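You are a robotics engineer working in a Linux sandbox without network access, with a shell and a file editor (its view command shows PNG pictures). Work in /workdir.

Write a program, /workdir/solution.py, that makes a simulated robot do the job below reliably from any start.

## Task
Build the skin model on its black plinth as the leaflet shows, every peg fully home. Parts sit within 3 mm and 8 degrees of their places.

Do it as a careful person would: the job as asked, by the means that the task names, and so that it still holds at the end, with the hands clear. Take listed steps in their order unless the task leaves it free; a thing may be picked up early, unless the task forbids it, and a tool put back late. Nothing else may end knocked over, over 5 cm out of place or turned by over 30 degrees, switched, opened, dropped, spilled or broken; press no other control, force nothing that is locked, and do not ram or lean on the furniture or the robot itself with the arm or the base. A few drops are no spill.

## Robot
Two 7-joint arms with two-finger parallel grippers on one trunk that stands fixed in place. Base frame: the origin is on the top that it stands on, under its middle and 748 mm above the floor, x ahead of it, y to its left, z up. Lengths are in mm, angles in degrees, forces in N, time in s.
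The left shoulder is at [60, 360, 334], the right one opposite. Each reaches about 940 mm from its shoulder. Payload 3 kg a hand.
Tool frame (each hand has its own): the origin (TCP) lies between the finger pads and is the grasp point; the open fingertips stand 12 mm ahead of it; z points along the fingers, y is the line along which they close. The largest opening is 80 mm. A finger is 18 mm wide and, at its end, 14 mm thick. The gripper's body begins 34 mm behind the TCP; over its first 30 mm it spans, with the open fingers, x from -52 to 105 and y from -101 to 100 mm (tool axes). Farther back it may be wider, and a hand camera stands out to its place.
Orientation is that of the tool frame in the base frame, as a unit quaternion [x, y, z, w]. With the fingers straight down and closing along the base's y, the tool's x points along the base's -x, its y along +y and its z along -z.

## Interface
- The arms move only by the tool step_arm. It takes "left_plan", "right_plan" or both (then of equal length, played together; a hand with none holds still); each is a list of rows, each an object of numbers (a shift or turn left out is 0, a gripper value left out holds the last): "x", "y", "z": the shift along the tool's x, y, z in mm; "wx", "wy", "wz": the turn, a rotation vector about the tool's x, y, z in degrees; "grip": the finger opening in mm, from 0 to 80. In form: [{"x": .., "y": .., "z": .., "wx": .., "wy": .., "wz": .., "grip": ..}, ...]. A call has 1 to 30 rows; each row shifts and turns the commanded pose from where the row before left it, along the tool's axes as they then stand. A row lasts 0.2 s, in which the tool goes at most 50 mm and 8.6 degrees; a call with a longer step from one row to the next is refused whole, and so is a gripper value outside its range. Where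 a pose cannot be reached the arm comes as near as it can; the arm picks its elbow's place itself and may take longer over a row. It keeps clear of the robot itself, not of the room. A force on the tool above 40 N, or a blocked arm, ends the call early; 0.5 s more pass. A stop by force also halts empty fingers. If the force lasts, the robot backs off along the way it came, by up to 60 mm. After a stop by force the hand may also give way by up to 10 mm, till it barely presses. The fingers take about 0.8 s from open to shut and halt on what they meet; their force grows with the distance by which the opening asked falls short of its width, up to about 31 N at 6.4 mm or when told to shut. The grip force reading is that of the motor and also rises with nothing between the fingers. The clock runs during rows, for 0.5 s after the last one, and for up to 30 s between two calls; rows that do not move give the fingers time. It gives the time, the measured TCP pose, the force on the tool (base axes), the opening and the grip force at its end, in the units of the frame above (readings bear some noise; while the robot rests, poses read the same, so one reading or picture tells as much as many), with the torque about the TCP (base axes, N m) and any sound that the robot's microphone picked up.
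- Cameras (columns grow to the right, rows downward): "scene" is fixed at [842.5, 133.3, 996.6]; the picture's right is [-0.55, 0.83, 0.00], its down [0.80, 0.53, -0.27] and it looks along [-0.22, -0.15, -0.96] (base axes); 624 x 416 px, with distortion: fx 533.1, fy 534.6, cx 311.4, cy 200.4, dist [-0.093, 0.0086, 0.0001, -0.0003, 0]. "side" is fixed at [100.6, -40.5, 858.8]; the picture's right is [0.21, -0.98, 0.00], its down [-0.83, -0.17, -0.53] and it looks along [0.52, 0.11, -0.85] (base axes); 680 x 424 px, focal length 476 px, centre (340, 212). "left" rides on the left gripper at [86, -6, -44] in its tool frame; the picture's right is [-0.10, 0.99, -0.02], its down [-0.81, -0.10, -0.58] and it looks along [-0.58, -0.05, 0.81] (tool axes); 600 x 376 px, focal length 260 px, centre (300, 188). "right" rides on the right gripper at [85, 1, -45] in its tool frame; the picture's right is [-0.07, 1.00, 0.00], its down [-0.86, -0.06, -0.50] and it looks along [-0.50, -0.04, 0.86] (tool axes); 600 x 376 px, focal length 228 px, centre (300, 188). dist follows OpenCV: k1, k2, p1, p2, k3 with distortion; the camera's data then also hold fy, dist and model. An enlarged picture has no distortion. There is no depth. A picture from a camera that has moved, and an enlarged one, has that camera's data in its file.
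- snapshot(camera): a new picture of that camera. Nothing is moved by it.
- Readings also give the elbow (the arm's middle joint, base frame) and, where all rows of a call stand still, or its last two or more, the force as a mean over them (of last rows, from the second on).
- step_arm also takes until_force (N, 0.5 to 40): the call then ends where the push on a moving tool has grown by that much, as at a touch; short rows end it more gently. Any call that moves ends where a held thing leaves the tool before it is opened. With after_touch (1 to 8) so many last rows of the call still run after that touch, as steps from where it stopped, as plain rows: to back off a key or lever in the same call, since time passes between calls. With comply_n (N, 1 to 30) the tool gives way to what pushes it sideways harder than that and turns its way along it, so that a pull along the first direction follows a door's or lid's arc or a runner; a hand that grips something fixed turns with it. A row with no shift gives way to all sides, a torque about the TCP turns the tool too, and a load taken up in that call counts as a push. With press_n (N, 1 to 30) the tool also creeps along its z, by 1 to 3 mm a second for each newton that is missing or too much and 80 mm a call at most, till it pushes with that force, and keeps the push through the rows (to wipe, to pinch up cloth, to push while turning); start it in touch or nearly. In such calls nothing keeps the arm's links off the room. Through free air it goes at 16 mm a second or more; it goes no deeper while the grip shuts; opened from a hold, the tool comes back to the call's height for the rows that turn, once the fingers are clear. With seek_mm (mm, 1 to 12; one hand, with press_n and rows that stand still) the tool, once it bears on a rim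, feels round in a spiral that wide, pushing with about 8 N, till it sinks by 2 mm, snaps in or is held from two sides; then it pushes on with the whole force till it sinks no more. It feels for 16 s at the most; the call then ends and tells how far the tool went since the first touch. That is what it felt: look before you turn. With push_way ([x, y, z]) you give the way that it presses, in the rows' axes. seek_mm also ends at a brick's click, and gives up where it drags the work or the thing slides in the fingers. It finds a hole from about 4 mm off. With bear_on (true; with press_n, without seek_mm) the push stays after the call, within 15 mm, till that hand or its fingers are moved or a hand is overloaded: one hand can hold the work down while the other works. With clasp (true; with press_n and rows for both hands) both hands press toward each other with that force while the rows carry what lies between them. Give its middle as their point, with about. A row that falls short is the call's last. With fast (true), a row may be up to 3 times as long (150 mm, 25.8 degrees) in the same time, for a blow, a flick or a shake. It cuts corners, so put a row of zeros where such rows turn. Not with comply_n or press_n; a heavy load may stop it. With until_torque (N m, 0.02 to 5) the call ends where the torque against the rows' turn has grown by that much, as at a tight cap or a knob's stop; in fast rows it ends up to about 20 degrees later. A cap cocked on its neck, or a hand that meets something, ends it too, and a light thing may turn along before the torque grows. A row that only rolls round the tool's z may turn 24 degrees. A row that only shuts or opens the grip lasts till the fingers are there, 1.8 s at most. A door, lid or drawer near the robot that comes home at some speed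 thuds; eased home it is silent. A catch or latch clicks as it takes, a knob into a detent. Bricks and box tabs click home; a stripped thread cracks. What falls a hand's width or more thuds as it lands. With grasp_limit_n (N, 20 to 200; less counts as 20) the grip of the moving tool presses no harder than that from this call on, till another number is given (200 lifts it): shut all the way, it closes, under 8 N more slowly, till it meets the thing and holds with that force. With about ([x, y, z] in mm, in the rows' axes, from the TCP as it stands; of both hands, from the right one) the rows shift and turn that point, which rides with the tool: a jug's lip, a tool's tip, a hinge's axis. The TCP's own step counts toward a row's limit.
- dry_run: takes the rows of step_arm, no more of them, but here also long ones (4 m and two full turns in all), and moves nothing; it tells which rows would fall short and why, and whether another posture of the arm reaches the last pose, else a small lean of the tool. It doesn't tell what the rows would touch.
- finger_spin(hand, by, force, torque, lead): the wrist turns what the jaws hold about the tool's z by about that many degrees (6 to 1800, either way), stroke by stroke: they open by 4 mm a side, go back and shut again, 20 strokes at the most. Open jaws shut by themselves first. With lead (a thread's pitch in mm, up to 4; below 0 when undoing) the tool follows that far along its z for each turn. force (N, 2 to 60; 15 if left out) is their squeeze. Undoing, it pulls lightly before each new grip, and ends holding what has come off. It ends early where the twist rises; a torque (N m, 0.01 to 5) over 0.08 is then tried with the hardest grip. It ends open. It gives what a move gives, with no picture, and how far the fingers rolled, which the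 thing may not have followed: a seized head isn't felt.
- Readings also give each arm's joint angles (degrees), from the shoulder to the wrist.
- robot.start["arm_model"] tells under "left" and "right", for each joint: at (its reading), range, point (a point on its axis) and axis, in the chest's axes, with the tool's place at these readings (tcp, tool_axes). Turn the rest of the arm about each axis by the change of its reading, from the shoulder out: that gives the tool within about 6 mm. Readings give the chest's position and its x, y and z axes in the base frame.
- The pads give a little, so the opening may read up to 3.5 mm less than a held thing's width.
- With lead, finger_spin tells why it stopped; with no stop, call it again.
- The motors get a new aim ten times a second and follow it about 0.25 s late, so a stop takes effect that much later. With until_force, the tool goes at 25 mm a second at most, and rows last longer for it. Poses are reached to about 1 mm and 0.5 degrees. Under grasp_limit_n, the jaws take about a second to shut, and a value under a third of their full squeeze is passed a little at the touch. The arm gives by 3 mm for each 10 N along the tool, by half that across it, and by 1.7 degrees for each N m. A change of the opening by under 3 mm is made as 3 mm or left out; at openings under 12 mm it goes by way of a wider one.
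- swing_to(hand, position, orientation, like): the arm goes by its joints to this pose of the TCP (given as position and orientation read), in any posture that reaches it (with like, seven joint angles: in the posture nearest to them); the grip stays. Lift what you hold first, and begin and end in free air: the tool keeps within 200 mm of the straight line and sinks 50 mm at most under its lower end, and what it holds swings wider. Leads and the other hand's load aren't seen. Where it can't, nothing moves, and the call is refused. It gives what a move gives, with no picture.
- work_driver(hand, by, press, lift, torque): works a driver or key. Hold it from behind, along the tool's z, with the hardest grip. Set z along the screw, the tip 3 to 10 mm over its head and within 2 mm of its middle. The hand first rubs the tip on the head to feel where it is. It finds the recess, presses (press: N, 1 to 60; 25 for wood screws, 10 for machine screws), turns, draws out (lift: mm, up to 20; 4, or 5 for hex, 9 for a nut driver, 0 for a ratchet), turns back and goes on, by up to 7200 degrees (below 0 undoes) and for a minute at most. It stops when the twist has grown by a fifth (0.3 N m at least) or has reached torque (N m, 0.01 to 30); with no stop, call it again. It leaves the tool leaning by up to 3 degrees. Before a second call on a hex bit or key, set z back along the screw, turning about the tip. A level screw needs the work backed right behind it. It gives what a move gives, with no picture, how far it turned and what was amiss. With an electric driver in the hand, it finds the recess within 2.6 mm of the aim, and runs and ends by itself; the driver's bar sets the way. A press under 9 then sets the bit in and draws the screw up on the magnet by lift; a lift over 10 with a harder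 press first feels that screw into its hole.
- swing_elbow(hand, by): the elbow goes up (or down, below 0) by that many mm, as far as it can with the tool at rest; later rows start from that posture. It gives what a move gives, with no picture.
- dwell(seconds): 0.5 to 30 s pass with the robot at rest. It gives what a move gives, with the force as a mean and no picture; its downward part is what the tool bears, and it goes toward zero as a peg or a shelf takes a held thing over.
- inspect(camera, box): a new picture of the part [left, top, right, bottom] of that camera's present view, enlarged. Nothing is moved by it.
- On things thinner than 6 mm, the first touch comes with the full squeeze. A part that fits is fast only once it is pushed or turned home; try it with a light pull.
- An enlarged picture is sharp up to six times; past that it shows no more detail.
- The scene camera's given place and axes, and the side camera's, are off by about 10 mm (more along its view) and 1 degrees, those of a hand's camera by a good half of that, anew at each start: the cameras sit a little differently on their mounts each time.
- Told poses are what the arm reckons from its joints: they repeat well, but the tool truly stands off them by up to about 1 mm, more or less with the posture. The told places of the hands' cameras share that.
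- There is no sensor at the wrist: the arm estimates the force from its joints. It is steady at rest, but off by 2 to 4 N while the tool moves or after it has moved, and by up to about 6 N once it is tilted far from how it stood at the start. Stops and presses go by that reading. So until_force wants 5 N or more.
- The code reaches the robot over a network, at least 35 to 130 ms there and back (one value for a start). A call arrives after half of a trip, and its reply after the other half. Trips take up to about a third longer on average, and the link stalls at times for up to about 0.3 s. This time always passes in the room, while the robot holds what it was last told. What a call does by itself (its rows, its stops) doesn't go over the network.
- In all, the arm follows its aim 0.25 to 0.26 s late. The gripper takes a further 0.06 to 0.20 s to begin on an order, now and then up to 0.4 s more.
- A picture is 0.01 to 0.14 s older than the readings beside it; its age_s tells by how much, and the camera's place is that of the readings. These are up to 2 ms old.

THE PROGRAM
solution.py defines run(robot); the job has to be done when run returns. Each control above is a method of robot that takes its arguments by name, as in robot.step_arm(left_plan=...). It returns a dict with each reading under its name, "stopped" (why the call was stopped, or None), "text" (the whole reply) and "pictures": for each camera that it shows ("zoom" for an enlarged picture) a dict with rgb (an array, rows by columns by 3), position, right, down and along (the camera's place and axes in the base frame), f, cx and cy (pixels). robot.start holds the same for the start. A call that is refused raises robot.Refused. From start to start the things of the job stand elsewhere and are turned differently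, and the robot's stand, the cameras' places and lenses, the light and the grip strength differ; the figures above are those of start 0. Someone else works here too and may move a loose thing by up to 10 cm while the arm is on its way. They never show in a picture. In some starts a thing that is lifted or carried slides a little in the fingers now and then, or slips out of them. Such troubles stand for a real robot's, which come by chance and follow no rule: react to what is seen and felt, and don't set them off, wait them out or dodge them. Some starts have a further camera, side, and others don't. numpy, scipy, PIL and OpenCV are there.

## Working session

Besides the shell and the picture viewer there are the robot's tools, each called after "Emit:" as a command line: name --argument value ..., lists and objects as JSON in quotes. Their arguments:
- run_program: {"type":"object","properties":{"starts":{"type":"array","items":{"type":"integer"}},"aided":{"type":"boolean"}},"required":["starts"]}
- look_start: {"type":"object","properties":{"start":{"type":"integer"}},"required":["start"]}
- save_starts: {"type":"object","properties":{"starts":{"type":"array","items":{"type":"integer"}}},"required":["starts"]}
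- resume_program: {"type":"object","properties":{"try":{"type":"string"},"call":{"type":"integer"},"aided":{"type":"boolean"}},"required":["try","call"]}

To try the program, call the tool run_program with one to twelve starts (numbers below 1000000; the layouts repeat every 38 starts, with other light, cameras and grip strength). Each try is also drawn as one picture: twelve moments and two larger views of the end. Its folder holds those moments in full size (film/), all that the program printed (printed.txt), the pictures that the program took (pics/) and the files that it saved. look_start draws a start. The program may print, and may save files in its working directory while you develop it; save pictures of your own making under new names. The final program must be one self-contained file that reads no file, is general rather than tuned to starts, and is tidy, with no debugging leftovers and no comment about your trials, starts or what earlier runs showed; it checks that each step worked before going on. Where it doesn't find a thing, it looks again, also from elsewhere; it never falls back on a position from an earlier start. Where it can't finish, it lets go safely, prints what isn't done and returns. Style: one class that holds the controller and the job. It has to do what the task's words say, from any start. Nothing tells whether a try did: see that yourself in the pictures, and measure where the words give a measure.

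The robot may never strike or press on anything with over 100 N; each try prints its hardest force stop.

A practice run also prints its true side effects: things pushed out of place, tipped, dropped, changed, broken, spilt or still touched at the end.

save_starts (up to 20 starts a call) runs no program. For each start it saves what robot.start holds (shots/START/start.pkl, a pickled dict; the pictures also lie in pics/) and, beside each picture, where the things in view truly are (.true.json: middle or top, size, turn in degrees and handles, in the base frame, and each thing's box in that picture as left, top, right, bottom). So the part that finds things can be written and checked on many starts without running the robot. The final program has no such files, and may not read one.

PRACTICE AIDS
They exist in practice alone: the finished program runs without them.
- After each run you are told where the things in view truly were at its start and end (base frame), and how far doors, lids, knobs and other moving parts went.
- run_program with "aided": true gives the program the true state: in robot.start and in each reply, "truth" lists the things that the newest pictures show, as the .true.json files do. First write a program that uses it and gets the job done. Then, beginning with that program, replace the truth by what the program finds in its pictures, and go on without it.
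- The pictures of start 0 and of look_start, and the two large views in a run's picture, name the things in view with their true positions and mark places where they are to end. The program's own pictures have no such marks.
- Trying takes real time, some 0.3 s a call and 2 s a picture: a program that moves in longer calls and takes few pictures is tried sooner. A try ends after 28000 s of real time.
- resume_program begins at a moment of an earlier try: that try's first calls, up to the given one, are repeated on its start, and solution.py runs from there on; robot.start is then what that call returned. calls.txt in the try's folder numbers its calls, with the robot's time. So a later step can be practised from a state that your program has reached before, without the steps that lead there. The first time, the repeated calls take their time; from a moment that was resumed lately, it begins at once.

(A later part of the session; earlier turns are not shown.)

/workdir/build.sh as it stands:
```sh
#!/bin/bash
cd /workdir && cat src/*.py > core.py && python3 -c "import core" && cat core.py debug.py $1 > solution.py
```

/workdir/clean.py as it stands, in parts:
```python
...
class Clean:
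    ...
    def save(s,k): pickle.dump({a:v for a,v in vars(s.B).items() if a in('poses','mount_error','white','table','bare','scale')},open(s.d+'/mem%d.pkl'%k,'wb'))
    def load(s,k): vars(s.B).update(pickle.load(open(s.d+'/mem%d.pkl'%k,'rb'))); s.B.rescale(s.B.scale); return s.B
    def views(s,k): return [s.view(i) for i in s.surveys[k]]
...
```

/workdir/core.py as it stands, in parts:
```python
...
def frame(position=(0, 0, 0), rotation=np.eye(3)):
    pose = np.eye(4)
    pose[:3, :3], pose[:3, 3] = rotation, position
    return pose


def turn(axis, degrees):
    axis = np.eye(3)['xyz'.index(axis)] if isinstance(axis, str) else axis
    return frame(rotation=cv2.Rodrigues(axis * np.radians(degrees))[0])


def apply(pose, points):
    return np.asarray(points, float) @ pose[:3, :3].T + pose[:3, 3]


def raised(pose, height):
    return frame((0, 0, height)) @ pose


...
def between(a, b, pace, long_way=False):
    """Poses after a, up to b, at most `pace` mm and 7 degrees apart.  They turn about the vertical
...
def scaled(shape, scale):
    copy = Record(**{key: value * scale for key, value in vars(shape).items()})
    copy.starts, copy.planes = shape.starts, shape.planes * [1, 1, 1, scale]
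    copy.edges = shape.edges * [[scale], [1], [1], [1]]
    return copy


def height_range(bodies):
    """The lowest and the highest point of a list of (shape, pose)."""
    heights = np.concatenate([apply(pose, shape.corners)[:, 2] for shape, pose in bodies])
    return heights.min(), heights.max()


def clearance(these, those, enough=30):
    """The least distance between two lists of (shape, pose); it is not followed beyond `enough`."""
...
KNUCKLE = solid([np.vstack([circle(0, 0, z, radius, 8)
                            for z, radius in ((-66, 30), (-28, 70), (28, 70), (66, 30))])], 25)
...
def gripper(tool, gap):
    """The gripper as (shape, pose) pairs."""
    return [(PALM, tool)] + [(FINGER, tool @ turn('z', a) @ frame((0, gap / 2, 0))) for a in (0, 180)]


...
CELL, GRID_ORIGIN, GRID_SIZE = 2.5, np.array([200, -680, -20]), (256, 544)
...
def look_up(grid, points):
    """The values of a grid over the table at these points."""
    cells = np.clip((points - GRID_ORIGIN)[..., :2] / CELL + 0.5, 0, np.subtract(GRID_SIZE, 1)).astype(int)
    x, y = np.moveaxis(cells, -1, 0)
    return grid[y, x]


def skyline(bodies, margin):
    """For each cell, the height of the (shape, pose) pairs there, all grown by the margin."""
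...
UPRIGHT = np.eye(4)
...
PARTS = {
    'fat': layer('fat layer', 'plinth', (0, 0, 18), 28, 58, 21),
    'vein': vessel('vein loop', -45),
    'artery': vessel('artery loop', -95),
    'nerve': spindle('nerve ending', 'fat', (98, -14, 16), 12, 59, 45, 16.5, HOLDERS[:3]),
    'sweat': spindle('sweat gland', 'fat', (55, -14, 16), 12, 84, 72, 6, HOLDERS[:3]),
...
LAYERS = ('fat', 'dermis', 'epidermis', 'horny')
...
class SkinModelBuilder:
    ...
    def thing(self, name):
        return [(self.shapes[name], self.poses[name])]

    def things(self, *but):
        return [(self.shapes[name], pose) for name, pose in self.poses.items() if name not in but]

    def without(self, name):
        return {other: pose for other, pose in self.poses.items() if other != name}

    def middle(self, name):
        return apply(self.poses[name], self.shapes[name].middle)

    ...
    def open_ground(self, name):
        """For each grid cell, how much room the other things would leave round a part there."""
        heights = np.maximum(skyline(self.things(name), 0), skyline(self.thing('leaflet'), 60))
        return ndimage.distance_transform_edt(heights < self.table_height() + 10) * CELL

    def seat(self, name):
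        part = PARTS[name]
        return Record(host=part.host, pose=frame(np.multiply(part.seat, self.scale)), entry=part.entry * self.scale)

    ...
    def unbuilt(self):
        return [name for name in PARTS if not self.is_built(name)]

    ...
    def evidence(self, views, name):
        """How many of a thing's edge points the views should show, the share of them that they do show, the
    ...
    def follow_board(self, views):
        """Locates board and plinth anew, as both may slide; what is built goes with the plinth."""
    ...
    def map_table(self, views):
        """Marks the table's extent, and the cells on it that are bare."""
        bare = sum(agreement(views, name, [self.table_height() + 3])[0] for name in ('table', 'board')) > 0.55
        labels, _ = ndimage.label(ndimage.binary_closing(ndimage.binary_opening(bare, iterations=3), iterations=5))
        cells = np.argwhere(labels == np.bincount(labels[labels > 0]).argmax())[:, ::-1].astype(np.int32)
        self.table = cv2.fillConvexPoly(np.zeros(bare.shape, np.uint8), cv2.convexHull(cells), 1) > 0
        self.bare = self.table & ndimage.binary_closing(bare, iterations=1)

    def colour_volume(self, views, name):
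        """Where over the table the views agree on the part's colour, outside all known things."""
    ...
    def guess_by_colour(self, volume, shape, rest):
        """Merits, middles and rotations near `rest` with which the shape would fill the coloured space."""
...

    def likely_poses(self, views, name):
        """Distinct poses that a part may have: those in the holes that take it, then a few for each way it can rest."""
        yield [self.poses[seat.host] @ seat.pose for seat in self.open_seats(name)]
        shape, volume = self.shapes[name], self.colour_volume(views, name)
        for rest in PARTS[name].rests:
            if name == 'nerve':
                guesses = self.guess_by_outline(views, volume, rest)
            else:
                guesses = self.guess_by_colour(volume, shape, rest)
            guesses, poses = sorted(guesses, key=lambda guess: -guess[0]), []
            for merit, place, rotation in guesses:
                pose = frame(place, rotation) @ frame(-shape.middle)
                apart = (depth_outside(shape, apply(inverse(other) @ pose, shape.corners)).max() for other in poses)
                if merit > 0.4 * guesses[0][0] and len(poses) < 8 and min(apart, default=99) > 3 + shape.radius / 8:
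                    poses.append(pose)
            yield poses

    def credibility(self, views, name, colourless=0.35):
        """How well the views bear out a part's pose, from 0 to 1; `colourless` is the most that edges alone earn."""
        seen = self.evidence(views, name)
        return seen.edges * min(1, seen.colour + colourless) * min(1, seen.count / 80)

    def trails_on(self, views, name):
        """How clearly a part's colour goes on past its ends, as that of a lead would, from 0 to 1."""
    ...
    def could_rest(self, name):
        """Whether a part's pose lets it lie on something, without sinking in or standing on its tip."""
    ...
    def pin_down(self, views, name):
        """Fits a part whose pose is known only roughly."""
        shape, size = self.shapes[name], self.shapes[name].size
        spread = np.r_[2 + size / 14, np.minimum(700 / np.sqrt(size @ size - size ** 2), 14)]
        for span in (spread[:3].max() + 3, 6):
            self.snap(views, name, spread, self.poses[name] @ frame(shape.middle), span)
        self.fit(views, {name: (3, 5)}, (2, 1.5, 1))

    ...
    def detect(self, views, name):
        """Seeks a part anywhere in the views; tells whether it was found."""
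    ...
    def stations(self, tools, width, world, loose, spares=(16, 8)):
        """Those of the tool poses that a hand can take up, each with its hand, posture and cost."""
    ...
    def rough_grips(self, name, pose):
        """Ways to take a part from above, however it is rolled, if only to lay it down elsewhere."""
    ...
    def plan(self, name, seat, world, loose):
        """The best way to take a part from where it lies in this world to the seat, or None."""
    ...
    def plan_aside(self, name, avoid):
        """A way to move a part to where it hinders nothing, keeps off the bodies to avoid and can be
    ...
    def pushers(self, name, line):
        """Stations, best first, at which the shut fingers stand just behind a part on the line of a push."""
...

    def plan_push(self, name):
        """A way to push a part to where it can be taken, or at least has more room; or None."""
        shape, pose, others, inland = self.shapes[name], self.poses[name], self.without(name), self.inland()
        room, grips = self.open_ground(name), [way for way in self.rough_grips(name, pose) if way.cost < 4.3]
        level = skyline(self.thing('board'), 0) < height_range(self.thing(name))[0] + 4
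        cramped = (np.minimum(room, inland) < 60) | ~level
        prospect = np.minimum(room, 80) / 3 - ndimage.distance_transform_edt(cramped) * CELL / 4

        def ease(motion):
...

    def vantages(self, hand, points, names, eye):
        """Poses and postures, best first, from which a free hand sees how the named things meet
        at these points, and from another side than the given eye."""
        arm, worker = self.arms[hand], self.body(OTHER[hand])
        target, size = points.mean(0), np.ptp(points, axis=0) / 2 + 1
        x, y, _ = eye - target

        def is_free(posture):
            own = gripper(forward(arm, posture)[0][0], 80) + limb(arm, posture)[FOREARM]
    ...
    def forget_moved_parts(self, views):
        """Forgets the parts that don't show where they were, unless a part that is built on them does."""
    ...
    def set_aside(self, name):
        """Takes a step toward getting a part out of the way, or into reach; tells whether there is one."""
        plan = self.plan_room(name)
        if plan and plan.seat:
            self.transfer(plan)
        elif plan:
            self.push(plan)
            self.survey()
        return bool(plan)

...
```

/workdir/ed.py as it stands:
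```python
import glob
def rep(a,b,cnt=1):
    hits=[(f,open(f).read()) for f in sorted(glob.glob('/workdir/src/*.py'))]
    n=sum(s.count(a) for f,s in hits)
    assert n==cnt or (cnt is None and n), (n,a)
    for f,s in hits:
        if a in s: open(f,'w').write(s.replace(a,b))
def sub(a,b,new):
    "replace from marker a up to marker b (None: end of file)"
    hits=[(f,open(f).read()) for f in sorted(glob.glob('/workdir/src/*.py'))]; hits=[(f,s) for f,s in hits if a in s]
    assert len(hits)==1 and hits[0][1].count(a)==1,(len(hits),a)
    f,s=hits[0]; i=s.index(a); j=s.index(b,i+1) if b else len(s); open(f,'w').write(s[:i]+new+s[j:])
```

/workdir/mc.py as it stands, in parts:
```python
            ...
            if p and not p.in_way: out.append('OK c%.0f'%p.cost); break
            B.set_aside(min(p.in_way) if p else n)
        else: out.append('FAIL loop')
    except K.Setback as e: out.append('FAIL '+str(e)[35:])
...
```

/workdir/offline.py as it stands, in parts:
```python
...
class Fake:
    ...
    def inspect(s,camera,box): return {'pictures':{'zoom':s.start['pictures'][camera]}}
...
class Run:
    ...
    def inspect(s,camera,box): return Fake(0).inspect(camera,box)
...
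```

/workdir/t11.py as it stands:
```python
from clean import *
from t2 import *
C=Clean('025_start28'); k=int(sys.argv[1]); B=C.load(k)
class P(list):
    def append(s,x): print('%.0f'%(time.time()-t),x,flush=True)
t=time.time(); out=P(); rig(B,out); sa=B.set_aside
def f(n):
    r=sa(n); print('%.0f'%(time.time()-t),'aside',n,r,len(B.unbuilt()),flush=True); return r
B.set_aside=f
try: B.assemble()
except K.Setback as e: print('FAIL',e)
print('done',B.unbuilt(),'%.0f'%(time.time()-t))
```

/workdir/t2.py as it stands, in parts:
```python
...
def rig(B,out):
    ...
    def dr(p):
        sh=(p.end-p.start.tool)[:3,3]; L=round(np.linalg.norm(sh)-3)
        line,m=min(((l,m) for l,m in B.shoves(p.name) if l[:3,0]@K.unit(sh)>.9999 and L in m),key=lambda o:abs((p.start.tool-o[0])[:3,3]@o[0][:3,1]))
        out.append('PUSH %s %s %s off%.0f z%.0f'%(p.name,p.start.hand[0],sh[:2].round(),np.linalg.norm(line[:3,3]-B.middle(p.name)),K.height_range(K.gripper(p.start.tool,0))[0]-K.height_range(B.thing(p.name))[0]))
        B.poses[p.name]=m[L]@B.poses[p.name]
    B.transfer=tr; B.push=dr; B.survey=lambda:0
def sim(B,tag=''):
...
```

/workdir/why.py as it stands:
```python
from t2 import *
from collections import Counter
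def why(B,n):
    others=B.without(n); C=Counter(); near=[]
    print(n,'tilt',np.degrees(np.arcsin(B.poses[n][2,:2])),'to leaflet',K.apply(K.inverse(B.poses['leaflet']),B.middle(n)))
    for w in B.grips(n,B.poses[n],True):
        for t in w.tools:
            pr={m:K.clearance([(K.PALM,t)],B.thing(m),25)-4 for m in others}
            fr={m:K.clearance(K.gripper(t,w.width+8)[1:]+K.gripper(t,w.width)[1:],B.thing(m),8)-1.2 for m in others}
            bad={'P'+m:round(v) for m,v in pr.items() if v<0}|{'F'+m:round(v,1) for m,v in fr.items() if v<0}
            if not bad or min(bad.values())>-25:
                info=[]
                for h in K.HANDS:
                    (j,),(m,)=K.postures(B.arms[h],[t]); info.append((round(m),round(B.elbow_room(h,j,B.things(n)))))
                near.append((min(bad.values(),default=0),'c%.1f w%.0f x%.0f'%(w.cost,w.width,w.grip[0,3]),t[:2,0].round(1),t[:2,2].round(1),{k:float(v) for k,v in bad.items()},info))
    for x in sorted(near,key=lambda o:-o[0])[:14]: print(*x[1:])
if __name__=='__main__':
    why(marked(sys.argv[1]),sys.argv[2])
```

```bash
cd /workdir; cat > a.py <<'E'
from ed import *
sub("    def plan_push(self, name):","    def vantages(",'''    def can_slide(self, name):
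        """Whether a part lies so that a push would not tip it."""
        return self.poses[name][2, 2] < 0.7 or not PARTS[name].spares

    def useful_shoves(self, name, loose):
        """Lines along which a part can be pushed to where it can be taken, or at least has more room, each with
        its best few lengths.  The loose parts may lie in the way."""
        shape, pose, others, inland = self.shapes[name], self.poses[name], self.without(name), self.inland()
        room, grips = self.open_ground(name), [way for way in self.rough_grips(name, pose) if way.cost < 4.3]
        level = skyline(self.thing('board'), 0) < height_range(self.thing(name))[0] + 4
        cramped = (np.minimum(room, inland) < 60) | ~level
        prospect = np.minimum(room, 80) / 3 - ndimage.distance_transform_edt(cramped) * CELL / 4

        def ease(motion):
            takers = [self.stations([motion @ way.tools[0]], way.width, others, [], spares=[16])
                      for way in grips[::2] + grips[1:2]]
            return 25 * np.sqrt(sum(map(bool, takers))) + look_up(prospect, apply(motion, self.middle(name)))

        def runs_into(motion, things):
            before, after = (clearance([(shape, step @ raised(pose, 3))], things, 2) for step in (UPRIGHT, motion))
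            return after < before - 1

        at_rest = ease(UPRIGHT)
        for line, motions in self.shoves(name):
            shoves, sweep, in_way, most = [], [], set(), np.inf
            for length, motion in motions.items():
                sweep = [*sweep, (shape, motion @ pose)]
                in_way = in_way | {other for other in loose if runs_into(motion, self.thing(other))}
                ahead = apply(motion, np.array([self.middle(part) for part in (name, *in_way)])) + 40 * line[:3, 0]
                if length > most or runs_into(motion, self.things(name, *loose)) or look_up(inland, ahead).min() < 20:
                    break
                if not look_up(self.bare, apply(motion @ pose, shape.skin)).all():
                    most = min(most, length + 25)
                gain = ease(motion) - at_rest - length / 8 - 15 * len(in_way)
                if gain > 1:
                    shoves.append(Record(gain=gain, length=length, sweep=sweep, in_way=in_way))
            if shoves:
                yield line, sorted(shoves, key=lambda shove: -shove.gain)[:3]

    def plan_push(self, name, loose=()):
        """The best of these pushes that a hand can give, or None."""
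        options = self.useful_shoves(name, loose) if self.can_slide(name) else []
        best = Record(merit=-np.inf)
        for line, shoves in sorted(options, key=lambda option: -option[1][0].gain):
            starts = self.pushers(name, line)[:25] if shoves[0].gain - 12 > best.merit else []
            for start, shove in itertools.product(starts, shoves):
                merit = shove.gain - 5 * start.cost
                path = between(start.tool, frame(line[:3, 0] * (shove.length + 3)) @ start.tool, 10)
                stands = self.stations(path, 0, self.without(name), [], spares=[0]) if merit > best.merit else []
                if sum(stand.hand == start.hand for stand in stands) == len(path):
                    best = Record(**vars(shove), merit=merit, name=name, seat=None, start=start, end=path[-1])
        return best if best.merit > -np.inf else None

    def first_step(self, plan, waiting=(), avoid=()):
        """The plan itself, or a step toward moving a part that lies in its way and isn't waiting for it; or None."""
        if not plan or not plan.in_way:
            return plan
        if plan.in_way & set(waiting):
            return None
        ends = (plan.pick, plan.place) if plan.seat else ()
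        sweep = [body for end in ends for body in gripper(end.tool, end.opening)] or plan.sweep
        return self.plan_room(min(plan.in_way), [plan.name, *waiting], [*avoid, *sweep])

    def plan_room(self, name, waiting, avoid):
        """A step toward moving a part out of the way of those that are waiting, or None."""
        return self.first_step(self.plan_aside(name, avoid), waiting, avoid) or self.plan_push(name)

    def ways_out(self, name):
        """Steps toward getting a part out of the way or into reach, the gentlest first; None for each that fails."""
        loose = [other for other in self.rng.permutation(self.unbuilt()).tolist() if other in self.without(name)]
        yield self.first_step(self.plan_aside(name, []))
        yield self.first_step(self.plan_push(name, loose))
        yield self.plan_push(name)
        surroundings = [(scaled(KNUCKLE, 1.8), frame(self.middle(name)))]
        for other in loose:
            if clearance(surroundings, self.thing(other)) < 0:
                yield self.plan_room(other, [name], surroundings)
        light = [other for other in loose if other not in LAYERS and self.can_slide(other)]
        yield self.plan_push(name, light)       # these are pushed along ahead of it

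''')
rep("        plan = self.plan_room(name)\n","        plan = next(filter(None, self.ways_out(name)), None)\n")
E
python3 a.py; ./build.sh; cp core.py solution.py; awk 'length>120' core.py
python3 - <<'E'
s=open('/workdir/t2.py').read()
s=s.replace("        B.poses[p.name]=m[L]@B.poses[p.name]\n","        for n in (p.name,*p.in_way): B.poses[n]=m[L]@B.poses[n]\n        if p.in_way: out.append('ALONG %s'%p.in_way)\n")
open('/workdir/t2.py','w').write(s)
s=open('/workdir/mc.py').read()
s=s.replace("            B.set_aside(min(p.in_way) if p else n)\n","            if not B.set_aside(min(p.in_way) if p else n): out.append('FAIL room'); break\n")
open('/workdir/mc.py','w').write(s)
E
(timeout 560 python3 t11.py 0 > /tmp/o0 2>&1 &  timeout 560 python3 t11.py 4 > /tmp/o4 2>&1; wait); cat /tmp/o0; echo; cat /tmp/o4
```

```text
19 epidermis l c2.6 x0 z16 p12 o16/16 ->[549. 390.]
19 aside epidermis True 11
58 PUSH horny l [ 3. 53.] off0 z2
58 aside horny True 11
107 PUSH horny l [15. -3.] off32 z2
107 aside horny True 11
153 PUSH horny r [ 1. 15.] off0 z2
153 aside horny True 11
363 aside horny False 11

195 aside horny False 11
393 aside horny False 10
```

```bash
cd /workdir; cat > a.py <<'E'
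from clean import *
from t2 import *
import inspect,textwrap
C=Clean('025_start28'); B=C.load(4)
src=textwrap.dedent(inspect.getsource(B.useful_shoves)).replace("            if gain > 1:","            print(line[:2,0].round(2),length,round(gain,1),in_way,most,round(float(look_up(prospect, apply(motion, self.middle(name)))),1))\n            if gain > 1:")
exec(src,vars(K)); list(K.useful_shoves(B,'horny',[n for n in K.PARTS if n!='horny']))
print()
del B.poses['oil']; list(K.useful_shoves(B,'horny',[]))
im=np.uint8(B.bare)*150+np.uint8(B.table)*100; Image.fromarray(cv2.resize(im.T[::-1,::-1],None,fx=2,fy=2)).save('v/a.png')
E
timeout 550 python3 a.py | awk 'NF==0 || ($2>0.9 || $3>0.9 && $3<1.1)'
```

```text
[0.17 0.99] 12 -13.2 {'oil'} inf -37.9
[0.17 0.99] 24 -11.5 {'oil'} inf -34.8
[0.17 0.99] 36 -9.1 {'oil'} inf -30.8
[0.17 0.99] 50 -6.9 {'oil'} inf -26.9
[0.31 0.95] 12 -13.2 {'oil'} inf -37.9
[0.31 0.95] 24 -9.9 {'oil'} inf -33.1
[0.03 1.  ] 12 -14.0 {'oil'} inf -38.8
[0.03 1.  ] 24 -12.4 {'oil'} inf -35.6
[0.03 1.  ] 36 -10.8 {'oil'} inf -32.5
[0.03 1.  ] 50 -8.8 {'oil'} inf -28.8
[0.03 1.  ] 70 -6.2 {'oil'} inf -23.8
[0.03 1.  ] 95 -3.1 {'oil'} inf -17.5
[0.03 1.  ] 125 7.5 {'oil'} inf -3.1
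[0.03 1.  ] 160 23.4 {'oil'} inf 17.1
[0.03 1.  ] 200 27.9 {'oil'} 225 26.7
[ 0.99 -0.17] 12 0.4 set() inf -39.4
[ 0.99 -0.17] 12 0.4 set() inf -39.4
[ 0.99 -0.17] 12 -0.5 set() inf -40.2

[0.17 0.99] 12 1.8 set() inf -37.9
[0.17 0.99] 24 3.5 set() inf -34.8
[0.17 0.99] 36 5.9 set() inf -30.8
[0.17 0.99] 50 8.1 set() inf -26.9
[0.31 0.95] 12 1.8 set() inf -37.9
[0.31 0.95] 24 5.1 set() inf -33.1
[0.03 1.  ] 12 1.0 set() inf -38.8
[0.03 1.  ] 24 2.6 set() inf -35.6
[0.03 1.  ] 36 4.2 set() inf -32.5
[0.03 1.  ] 50 6.2 set() inf -28.8
[0.03 1.  ] 70 8.8 set() inf -23.8
[0.03 1.  ] 95 11.9 set() inf -17.5
[0.03 1.  ] 125 23.1 set() inf -2.5
[0.03 1.  ] 160 38.8 set() inf 17.6
[0.03 1.  ] 200 42.9 set() 225 26.7
[ 0.99 -0.17] 12 0.4 set() inf -39.4
[ 0.99 -0.17] 12 0.4 set() inf -39.4
[ 0.99 -0.17] 12 -0.5 set() inf -40.2
```

View /workdir/v/a.png

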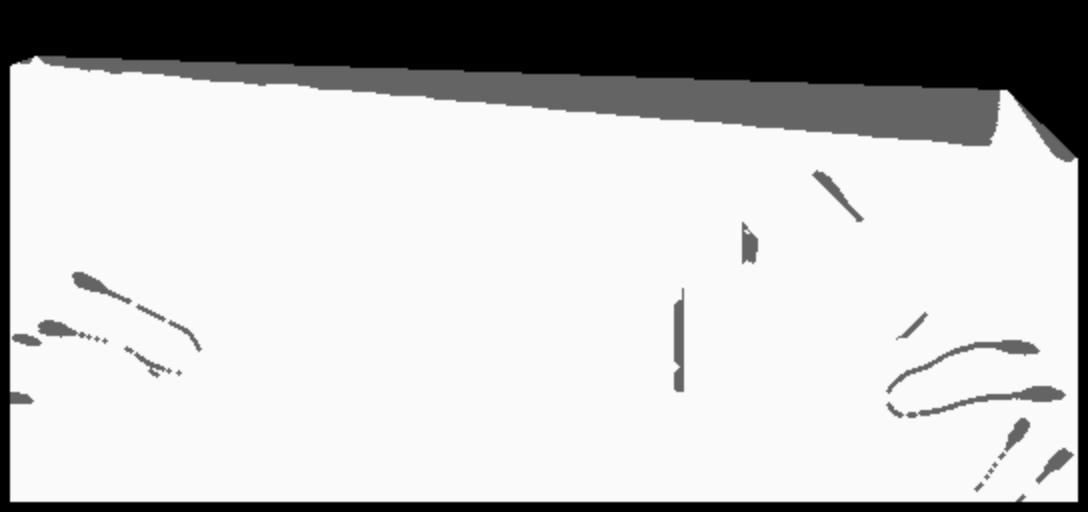

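```bash
cd /workdir; cat src/20_arm.py; cat > a.py <<'E'
from clean import *
from why import *
C=Clean('025_start28'); B=C.load(0); why(B,'horny')
B=C.load(4); P=B.poses['horny']; del B.poses['oil']
for L in (0,50,125,200):
    B.poses['horny']=K.frame((.03*L,L,0))@P; print(L); why(B,'horny')
E
timeout 550 python3 a.py | cut -c1-150 | awk '/tilt/{n=0} n++<7'
```

```text
# ---------------------------------------------------------------- the robot's build

HANDS = ('left', 'right')
OTHER = {'left': 'right', 'right': 'left'}
SIDE = {'left': 1, 'right': -1}

# In the tool frame: body, box on its back, camera and its stalk, flange, last link and its button.
PALM = solid([np.vstack([box((-20, 20), (-103, 103), (-34,)), box((-24, 24), (-103, 103), (-110,)),
                         box((-32, 32), (-25, 25), (-94, -110))]),
              box((-53, -20), (-18, 18), (-43, -82)),
              np.array([(x, y, z) for x, z in ((68, -58), (97, -41), (116, -68), (88, -90)) for y in (-22, 22)]),
              np.vstack([box((25,), (-12, 12), (-84, -102)), box((85,), (-12, 12), (-62, -82))]),
              circle(0, 0, 0, 47, 10).repeat(2, 0) + [(0, 0, -108), (0, 0, -175)] * 10,
              box((-30, 30), (-100, 100), (-110, -155))], 15)
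FINGER = solid([np.vstack([box((-9, 9), (0, 14.5), (-7, 9)), box((-6.5, 6.5), (0, 14.5), (12,))]),
                np.vstack([box((-9, 9), (7, 15.5), (-4,)), box((-10.5, 10.5), (11, 26.5), (-21, -34))])], 6)
FOREARM, WRIST = slice(-10, None), slice(-7, None)      # stretches of what limb() gives
KNUCKLE = solid([np.vstack([circle(0, 0, z, radius, 8)
                            for z, radius in ((-66, 30), (-28, 70), (28, 70), (66, 30))])], 25)
HUB = scaled(KNUCKLE, 0.64)


def gripper(tool, gap):
    """The gripper as (shape, pose) pairs."""
    return [(PALM, tool)] + [(FINGER, tool @ turn('z', a) @ frame((0, gap / 2, 0))) for a in (0, 180)]


def read_arm(model, chest):
    axes = unit(np.array(model['axis'], float) @ chest[:3, :3].T)
    cross = np.array([np.cross(np.eye(3), axis) for axis in axes])
    limits = np.array(model['range'], float)
    return Record(at=np.array(model['at'], float), axes=axes, points=apply(chest, model['point']), cross=cross,
                  low=limits[:, 0], high=limits[:, 1],
                  tool=chest @ frame(model['tcp'], Rotation.from_matrix(np.array(model['tool_axes']).T).as_matrix()))


def forward(arm, joints):
    """For rows of joint angles: the tool's poses, and each joint's axis and a point on it."""
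    angles = np.radians(np.atleast_2d(joints) - arm.at)[:, :, None, None]
    links = np.tile(np.eye(4), (len(angles), 7, 1, 1))
    links[..., :3, :3] += np.sin(angles) * arm.cross + (1 - np.cos(angles)) * (arm.cross @ arm.cross)
    links[..., :3, 3] = arm.points - np.einsum('njab,jb->nja', links[..., :3, :3], arm.points)
    for j in range(1, 7):
        links[:, j] = links[:, j - 1] @ links[:, j]
    return (links[:, 6] @ arm.tool, np.einsum('njab,jb->nja', links[..., :3, :3], arm.axes),
            np.einsum('njab,jb->nja', links[..., :3, :3], arm.points) + links[..., :3, 3])


def reach(arm, poses, joints, rounds=40, ease=0.25):
    """Joint angles for the poses, searched from the given ones, and how many degrees they keep
    from the limits (-1 where the pose isn't reached).  `ease` draws the elbow up."""
    poses, joints = np.array(poses), np.array(joints, float)
    for step in range(rounds + 1):
        tools, axes, points = forward(arm, joints)
        error = np.c_[(poses[:, :3, 3] - tools[:, :3, 3]) / 300, rotation_between(tools, poses)]
        if step == rounds:
            break
        columns = np.concatenate([np.cross(axes, tools[:, None, :3, 3] - points) / 300, axes], 2)
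        wish = np.clip(joints, arm.low + 25, arm.high - 25) - joints * [1, 1, 1.5, 1, 1.1, 1, 1]
        wish = np.radians(wish) * ease * (step < rounds - 6)
        rest = error - np.einsum('nja,nj->na', columns, wish)
        gram = np.swapaxes(columns, 1, 2) @ columns + 0.002 * np.eye(6)
        change = np.degrees(wish + (columns @ np.linalg.solve(gram, rest[..., None]))[..., 0])
        joints += change / np.maximum(1, np.abs(change).max(1, keepdims=True) / 20)
        joints = np.clip(joints, arm.low, arm.high)
    margin = np.minimum(joints - arm.low, arm.high - joints).min(1)
    margin = np.min([margin, joints[:, 3] - 32, 125 - abs(joints[:, 4])], 0)    # no stretched elbow, no flipped wrist
    return joints, np.where(np.abs(error).max(1) < 0.003, margin, -1)


def postures(arm, tools):
    """The easiest elbow-up joint angles for each tool pose, and their margins."""
    tools = np.array(tools)
    x, y, _ = (tools[:, :3, 3] - arm.points[0]).T
    bearings = np.degrees(np.arctan2(y, x)) * arm.axes[0, 2]
    seeds = [(bearing, 15, 0, 110, 0, 55, roll) for bearing in bearings for roll in (-150, -45, 60)]
    joints, margins = reach(arm, tools.repeat(3, axis=0), seeds, 30)
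    best = margins.reshape(-1, 3).argmax(1) + 3 * np.arange(len(tools))
    return joints[best], margins[best]


def follow(arm, joints, poses):
    """Yields the joint angles and their margin as the arm goes through the poses."""
    for pose in poses:
        (joints,), (margin,) = reach(arm, [pose], [joints], 10)
        yield joints, margin


def limb(arm, joints):
    """The arm from its foot to its hand as a string of (shape, pose) beads."""
    (tool,), (axes,), ((shoulder, _, _, elbow, wrist, _, last),) = forward(arm, joints)
    bulge = -78 * np.sign(shoulder[1]) * axes[5]
    places = [*np.linspace(shoulder * (1, 1, 0), shoulder, 4), *np.linspace(shoulder, elbow, 5)[1:-1],
              *np.linspace(elbow, wrist, 7), last - 106 * tool[:3, 2]]
    hubs = [(HUB, frame(place + bulge)) for place in (places[-4], wrist)]
    return [(KNUCKLE, frame(place)) for place in places] + hubs
horny tilt [-0.08 -2.04] to leaflet [ 59.98 111.66   9.1 ]
c3.7 w28 x-36 [0.2 1. ] [-0.1 -0.2] {'Pholders': -4.0, 'Pleaflet': -5.0, 'Phair': -2.0, 'Fboard': -5.0} [(20, 30), (19, 30)]
c3.7 w28 x-36 [-0.2 -1. ] [-0.1 -0.2] {'Pholders': -4.0, 'Pleaflet': -5.0, 'Phair': -2.0, 'Fboard': -5.0} [(21, 30), (58, 30)]
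c3.9 w28 x-50 [0.2 1. ] [-0.  0.] {'Pholders': 0.0, 'Pleaflet': -6.0, 'Fboard': -5.0} [(14, 29), (19, 30)]
c3.9 w28 x-50 [-0.2 -1. ] [-0.  0.] {'Pholders': 0.0, 'Pleaflet': -6.0, 'Fboard': -5.0} [(15, 30), (60, 30)]
c3.1 w28 x-36 [0.2 1. ] [-0.1 -0.2] {'Pholders': -6.0, 'Pleaflet': -7.0, 'Phair': -3.0, 'Fboard': -6.8, 'Ftable': -0.4} [(21, 30), (19, 30)]
c3.1 w28 x-36 [-0.2 -1. ] [-0.1 -0.2] {'Pholders': -6.0, 'Pleaflet': -7.0, 'Phair': -3.0, 'Fboard': -6.8, 'Ftable': -0.4} [(21, 30), (57, 30)]
horny tilt [-0.09 -1.19] to leaflet [ 60.57 174.29   8.96]
c5.3 w28 x-70 [0.2 1. ] [-0.  0.] {'Fboard': -4.6} [(8, 27), (19, 30)]
c5.3 w28 x-70 [-0.2 -1. ] [-0.  0.] {'Fboard': -4.6} [(8, 30), (50, 30)]
c3.3 w28 x-50 [0.2 1. ] [-0.  0.] {'Pholders': -2.0, 'Pleaflet': -5.0, 'Phair': -2.0, 'Fboard': -4.8} [(9, 24), (20, 30)]
c3.3 w28 x-50 [-0.2 -1. ] [-0.  0.] {'Pholders': -2.0, 'Pleaflet': -5.0, 'Phair': -2.0, 'Fboard': -4.8} [(9, 24), (52, 30)]
c3.9 w28 x-50 [0.2 1. ] [-0.  0.] {'Pleaflet': -5.0, 'Phair': -2.0, 'Fboard': -4.6} [(9, 26), (20, 30)]
c3.9 w28 x-50 [-0.2 -1. ] [-0.  0.] {'Pleaflet': -5.0, 'Phair': -2.0, 'Fboard': -4.6} [(9, 25), (53, 30)]
horny tilt [-0.09 -1.19] to leaflet [ 61.63 224.3    8.96]
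c2.0 w28 x-0 [0.1 0.9] [-0.1 -0.4] {'Fboard': -3.7} [(17, 30), (20, 30)]
c2.0 w28 x-0 [-0.1 -0.9] [-0.1 -0.4] {'Fboard': -3.7} [(17, 30), (39, 29)]
c1.3 w28 x-0 [0.2 1. ] [-0.1 -0.2] {'Fboard': -3.8} [(16, 30), (20, 30)]
c1.3 w28 x-0 [-0.2 -1. ] [-0.1 -0.2] {'Fboard': -3.8} [(16, 30), (48, 30)]
c1.4 w28 x0 [0.1 0.9] [-0.1 -0.4] {'Fboard': -3.9, 'Ftable': -0.6} [(17, 30), (20, 30)]
c1.4 w28 x0 [-0.1 -0.9] [-0.1 -0.4] {'Fboard': -3.9, 'Ftable': -0.6} [(17, 30), (39, 28)]
horny tilt [-0.09 -1.19] to leaflet [ 63.23 299.32   8.96]
c1.2 w28 x18 [0.2 1. ] [-0.  0.] {} [(5, 22), (20, 27)]
c1.2 w28 x18 [-0.2 -1. ] [-0.  0.] {} [(5, 30), (45, 24)]
c1.8 w28 x18 [0.2 1. ] [-0.  0.] {} [(5, 24), (20, 29)]
c1.8 w28 x18 [-0.2 -1. ] [-0.  0.] {} [(5, 30), (46, 26)]
c2.4 w28 x36 [0.2 1. ] [-0.  0.] {} [(5, 17), (21, 28)]
c2.4 w28 x36 [-0.2 -1. ] [-0.  0.] {} [(5, 27), (48, 20)]
horny tilt [-0.09 -1.19] to leaflet [ 64.82 374.33   8.96]
c0.0 w28 x-0 [0.2 1. ] [-0.  0.] {} [(5, 30), (6, 8)]
c0.0 w28 x-0 [-0.2 -1. ] [-0.  0.] {} [(4, 30), (6, 7)]
c0.6 w28 x-0 [0.2 1. ] [-0.  0.] {} [(4, 30), (7, 10)]
c0.6 w28 x-0 [-0.2 -1. ] [-0.  0.] {} [(4, 30), (7, 9)]
c1.2 w28 x-18 [0.2 1. ] [-0.  0.] {} [(5, 30), (-1, 6)]
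c1.2 w28 x-18 [-0.2 -1. ] [-0.  0.] {} [(5, 30), (-1, -10)]
```

```bash
cd /workdir; cat > a.py <<'E'
from ed import *
rep('''    def useful_shoves(self, name, loose):
        """Lines along which a part can be pushed to where it can be taken, or at least has more room, each with
        its best few lengths.  The loose parts may lie in the way."""''','''    def useful_shoves(self, name, loose, toll):
        """Lines along which a part can be pushed to where it can be taken, or at least has more room, each with
        its best few lengths.  The loose parts may lie in or close to its way, each at a toll."""''')
rep('''        def runs_into(motion, things):
            before, after = (clearance([(shape, step @ raised(pose, 3))], things, 2) for step in (UPRIGHT, motion))
''','''        def nears(motion, things, within):
            before, after = (clearance([(shape, step @ raised(pose, 3))], things, within) for step in (UPRIGHT, motion))
''')
rep("if runs_into(motion, self.thing(other))}","if nears(motion, self.thing(other), 22)}")
rep("runs_into(motion, self.things(name, *loose))","nears(motion, self.things(name, *loose), 2)")
rep("- 15 * len(in_way)","- toll * len(in_way)")
rep("def plan_push(self, name, loose=()):","def plan_push(self, name, loose=(), toll=0):")
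rep("self.useful_shoves(name, loose)","self.useful_shoves(name, loose, toll)")
sub("        yield self.first_step(self.plan_aside(name, []))","    def vantages(",'''        lying = list(filter(self.can_slide, loose))
        yield self.first_step(self.plan_aside(name, []))
        yield self.first_step(self.plan_push(name, lying, toll=15))
        surroundings = [(scaled(KNUCKLE, 1.8), frame(self.middle(name)))]
        for other in loose:
            if clearance(surroundings, self.thing(other)) < 0:
                yield self.plan_room(other, [name], surroundings)
        yield self.plan_push(name)
        yield self.plan_push(name, [other for other in lying if other not in LAYERS])       # light parts go along

''')
E
python3 a.py; ./build.sh; cp core.py solution.py; awk 'length>120' core.py
(timeout 4000 python3 t11.py 0 > /tmp/o0 2>&1 &  timeout 4000 python3 t11.py 4 > /tmp/o4 2>&1; wait); cat /tmp/o0; echo; cat /tmp/o4
```

```text
Still running in the background as job /tmp/bash_jobs.1000/346ef2888250 (pid 13298).
```

```bash
cd /workdir; cat /tmp/o0 /tmp/o4; cat > t12.py <<'E'
from clean import *
def setup(k):
    C=Clean('025_start32'); B=C.load(0); V0=C.views(0); P0=dict(B.poses); B=C.load(1)
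    for n in list(K.PARTS)[:7]: st=B.seat(n); B.poses[n]=B.poses[st.host]@st.pose
    del B.poses['hair']; V=C.views(k); B.follow_board(V); B.map_table(V); B.forget_moved_parts(V)
    for n in K.SEARCH_ORDER:
        if n!='hair' and n not in B.poses: print(n,B.detect(V,n))
    return C,B,V,V0,P0
if __name__=='__main__':
    C,B,V,V0,P0=setup(int(sys.argv[1])); n='hair'
    for G in B.likely_poses(V,n):
        print('--')
        for g in G:
            B.poses[n]=g; B.pin_down(V,n); p=B.poses[n]; c=B.credibility(V,n); e=B.evidence(V,n); t=B.trails_on(V,n); r=B.could_rest(n)
            now=B.poses; B.poses=dict(P0,hair=p); c0=B.credibility(V0,n); B.poses=now
            print(B.middle(n).round(),p[:3,2].round(1),'cred %.2f (e %.2f c %.2f) trail %.2f old %.2f'%(c,e.edges,e.colour,t,c0),r)
    del B.poses[n]; a=B.colour_volume(V,n); now=B.poses; B.poses=dict(P0); b=B.colour_volume(V0,n)
    im=np.vstack([x.max(0).T[::-1,::-1] for x in (a,b)]); Image.fromarray(cv2.resize(np.uint8(im**.5*255),None,fx=2,fy=2)).save('v/a.png')
E
timeout 550 python3 t12.py 4
```

```text
18 epidermis l c2.6 x0 z16 p12 o16/16 ->[549. 390.]
18 aside epidermis True 11
58 PUSH horny l [ 2. 39.] off0 z2
58 aside horny True 11
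102 PUSH horny l [15. -3.] off32 z2
102 aside horny True 11
151 oil l c2.2 x0 z15 p0 o16/16 ->[474. 353.]
151 aside horny True 11
218 aside horny False 11
294 aside horny False 10
367 aside horny False 9
438 aside horny False 8
510 aside horny False 7
584 aside horny False 6
193 PUSH horny l [ 9. 52.] off0 z2
193 ALONG {'oil'}
193 aside horny True 11
242 follicle l c0.7 x0 z68 p0 o16/16 ->[519. 278.]
242 aside horny True 11
289 PUSH horny l [15. -3.] off56 z2
289 aside horny True 11
339 oil l c2.9 x0 z21 p12 o16/16 ->[442. 374.]
339 aside horny True 11
379 PUSH horny l [ 11. 128.] off0 z8
379 aside horny True 11
done [] 395
--
[563. -33. 119.] [ 0.  -0.1  1. ] cred 0.15 (e 0.32 c 0.13) trail 0.76 old 0.07 True
[420. 142.  47.] [-0.  0.  1.] cred 0.08 (e 0.20 c 0.06) trail 0.00 old 0.07 True
--
[ 383. -620.   22.] [0.3 0.7 0.6] cred 0.36 (e 0.38 c 0.58) trail 0.20 old 0.41 True
[ 369. -651.   14.] [-0.1 -0.8  0.7] cred 0.16 (e 0.23 c 0.32) trail 0.00 old 0.13 False
[516.   6.  49.] [ 0.1 -0.6  0.8] cred 0.32 (e 0.32 c 0.67) trail 0.54 old 0.12 True
[521. -55.  50.] [0.1 0.6 0.8] cred 0.30 (e 0.31 c 0.62) trail 0.64 old 0.09 True
[294. -80.  38.] [-0.1 -0.5  0.9] cred 0.27 (e 0.42 c 0.30) trail 0.20 old 0.20 False
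[525. -29.  49.] [-0.   0.8  0.6] cred 0.28 (e 0.37 c 0.40) trail 0.12 old 0.04 True
[522. -42.  57.] [ 0.2 -0.3  0.9] cred 0.30 (e 0.32 c 0.58) trail 0.27 old 0.09 True
[523. -67.  53.] [0.1 0.6 0.8] cred 0.28 (e 0.30 c 0.59) trail 0.75 old 0.09 True
--
[247.  39.  56.] [ 0.1 -1.  -0. ] cred 0.21 (e 0.21 c 0.98) trail 0.79 old 0.21 False
[287. -95.  20.] [ 0.  -1.   0.2] cred 0.75 (e 0.75 c 0.99) trail 0.06 old 0.64 False
[ 367. -626.   -1.] [ 0.4 -0.9  0.1] cred 0.64 (e 0.64 c 0.92) trail 0.73 old 0.63 True
[ 369. -641.   -6.] [ 0.3 -1.  -0.1] cred 0.58 (e 0.58 c 0.95) trail 0.64 old 0.56 False
[ 367. -626.   -1.] [-0.4  0.9 -0.1] cred 0.66 (e 0.66 c 0.89) trail 0.73 old 0.65 True
[342.  61. 111.] [ 0.1 -1.  -0. ] cred 0.58 (e 0.58 c 0.96) trail 0.64 old 0.14 False
[339.  85. 111.] [-0.1  1.  -0. ] cred 0.60 (e 0.60 c 0.95) trail 0.16 old 0.20 False
[ 304. -225.   15.] [ 0.  -1.   0.2] cred 0.00 (e 0.00 c 0.00) trail 0.24 old 0.00 False
```

View /workdir/v/a.png

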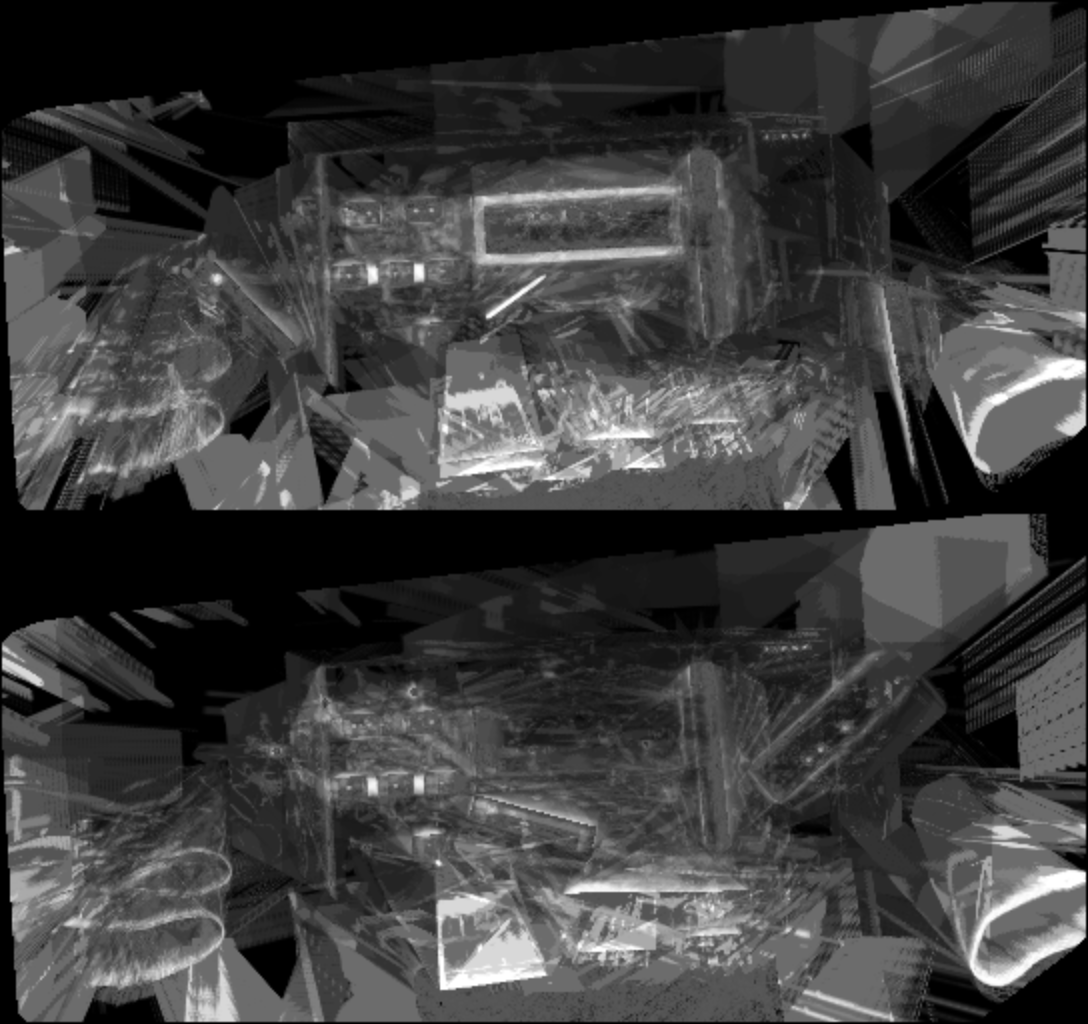

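```bash
cd /workdir; cat /tmp/o0; grep -h "end.*MB" runs/02[12]*/dbg.txt | awk '{print $5}' | sort -n | tail -3; grep "detect hair" runs/0[12]*/dbg.txt | grep -v "#16 " | cut -c1-130; sed -n 175,237p src/10_geometry.py | grep -n "hair" 
```

```text
18 epidermis l c2.6 x0 z16 p12 o16/16 ->[549. 390.]
18 aside epidermis True 11
58 PUSH horny l [ 2. 39.] off0 z2
58 aside horny True 11
102 PUSH horny l [15. -3.] off32 z2
102 aside horny True 11
151 oil l c2.2 x0 z15 p0 o16/16 ->[474. 353.]
151 aside horny True 11
218 aside horny False 11
294 aside horny False 10
367 aside horny False 9
438 aside horny False 8
510 aside horny False 7
584 aside horny False 6
476
477
479
runs/011_start0/dbg.txt: 284  133 #32    detect hair NONE
runs/011_start0/dbg.txt: 431  209 #48    detect hair NONE
runs/011_start4/dbg.txt: 365  180 #37    detect hair NONE
runs/011_start4/dbg.txt: 520  259 #53    detect hair NONE
runs/014_start6/dbg.txt:1377  796 #181    detect hair [387.6 256.2  46.2] up 1.00 cred 0.80
runs/017_start16/dbg.txt: 482  709 #32    detect hair [593.   53.2 128.7] up 1.00 cred 0.72
runs/017_start16/dbg.txt:1795  867 #61    detect hair [520.7 342.   95.7] up 1.00 cred 0.87
runs/019_start14/dbg.txt:1854  827 #189    detect hair [522.  427.9  -0.9] up -0.01 cred 0.94
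runs/020_start24/dbg.txt: 425  147 #48    detect hair [354.1 228.3  52.4] up 1.00 cred 0.78
59:    'hair': solid([lathe((0, 1.5), (1.5, 2.5), (80, 2.5), (95, 1.2))], 2),
```

```bash
cd /workdir; cat > a.py <<'E'
from ed import *
rep('''    def likely_poses(self, views, name):''','''    def guess_by_streak(self, volume, rest):
        """The same for the hair shaft, which only its length tells from other thin, dark streaks."""
        ridge = volume - ndimage.uniform_filter(volume, 7)
        cells = np.argwhere((ridge > 0.15) & (ridge > 0.9 * ndimage.maximum_filter(ridge, 3)))
        cells = cells[np.argsort(-ridge[tuple(cells.T)])[:4000]]
        stops = np.r_[np.linspace(-0.42, 0.42, 10), -0.62, 0.62] * self.shapes['hair'].size[2] / CELL
        for yaw, lean in itertools.product(range(0, 180, 4), range(-40, 41, 5)):
            rotation = (turn('z', yaw) @ turn('x', lean) @ rest)[:3, :3]
            along = ndimage.map_coordinates(ridge, (cells[:, None] + np.outer(stops, rotation[::-1, 2])).T, order=0)
            merits = along[:-2].mean(0) - along[-2:].clip(0).max(0) / 2
            for i in np.argsort(-merits)[:3]:
                yield merits[i], cells[i, ::-1] * CELL + GRID_ORIGIN, rotation

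    def likely_poses(self, views, name):''')
rep('''            else:
                guesses = self.guess_by_colour(volume, shape, rest)''','''            elif name == 'hair':
                guesses = self.guess_by_streak(volume, rest)
            else:
                guesses = self.guess_by_colour(volume, shape, rest)''')
E
python3 a.py; ./build.sh; cp core.py solution.py; awk 'length>120' core.py; time timeout 550 python3 t12.py 4; cat /tmp/o0
```

```text
--
[563. -33. 119.] [ 0.  -0.1  1. ] cred 0.15 (e 0.32 c 0.13) trail 0.76 old 0.07 True
[420. 142.  47.] [-0.  0.  1.] cred 0.08 (e 0.20 c 0.06) trail 0.00 old 0.07 True
--
[318. 122.  85.] [ 0.6 -0.1  0.8] cred 0.39 (e 0.48 c 0.45) trail 0.33 old 0.16 False
[ 349. -442.   38.] [0.6 0.2 0.8] cred 0.33 (e 0.35 c 0.62) trail 0.64 old 0.01 True
[ 334. -446.   28.] [0.6 0.2 0.8] cred 0.34 (e 0.35 c 0.63) trail 0.13 old 0.02 True
[ 306. -521.   31.] [0.6 0.3 0.7] cred 0.47 (e 0.47 c 0.80) trail 0.62 old 0.17 False
[ 420. -594.   78.] [0.2 0.7 0.7] cred 0.48 (e 0.54 c 0.54) trail 0.59 old 0.20 False
[318. -86.  60.] [0.6 0.4 0.7] cred 0.42 (e 0.44 c 0.61) trail 0.34 old 0.31 False
[ 430. -556.  119.] [0.1 0.6 0.8] cred 0.31 (e 0.32 c 0.63) trail 0.64 old 0.06 False
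[321. 121.  88.] [ 0.7 -0.1  0.8] cred 0.38 (e 0.47 c 0.46) trail 0.41 old 0.16 False
--
[287. -94.  20.] [ 0.  -1.   0.2] cred 0.74 (e 0.74 c 0.99) trail 0.02 old 0.66 False
[468.  33.   3.] [ 0.6 -0.8  0. ] cred 0.95 (e 0.95 c 0.99) trail 0.01 old 0.07 True
[ 357. -605.   -3.] [ 0.4 -0.9  0. ] cred 0.69 (e 0.69 c 0.97) trail 0.79 old 0.67 True
[241.  83.  52.] [ 0.1 -1.  -0.1] cred 0.48 (e 0.48 c 0.95) trail 0.05 old 0.48 False
[254.  56.  61.] [ 0.2 -1.   0. ] cred 0.37 (e 0.37 c 0.99) trail 0.79 old 0.20 False
[290. -92.  25.] [-0.1 -1.  -0. ] cred 0.48 (e 0.48 c 0.92) trail 0.20 old 0.42 False
[468.  33.   3.] [ 0.6 -0.8  0. ] cred 0.95 (e 0.95 c 0.99) trail 0.01 old 0.08 True
[249.  39.  55.] [ 0.2 -1.  -0. ] cred 0.44 (e 0.44 c 1.00) trail 0.79 old 0.39 False
18 epidermis l c2.6 x0 z16 p12 o16/16 ->[549. 390.]
18 aside epidermis True 11
58 PUSH horny l [ 2. 39.] off0 z2
58 aside horny True 11
102 PUSH horny l [15. -3.] off32 z2
102 aside horny True 11
151 oil l c2.2 x0 z15 p0 o16/16 ->[474. 353.]
151 aside horny True 11
218 aside horny False 11
294 aside horny False 10
367 aside horny False 9
438 aside horny False 8
510 aside horny False 7
584 aside horny False 6
663 aside horny False 5
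real	0m27.950s
user	0m29.545s
sys	0m0.385s
```

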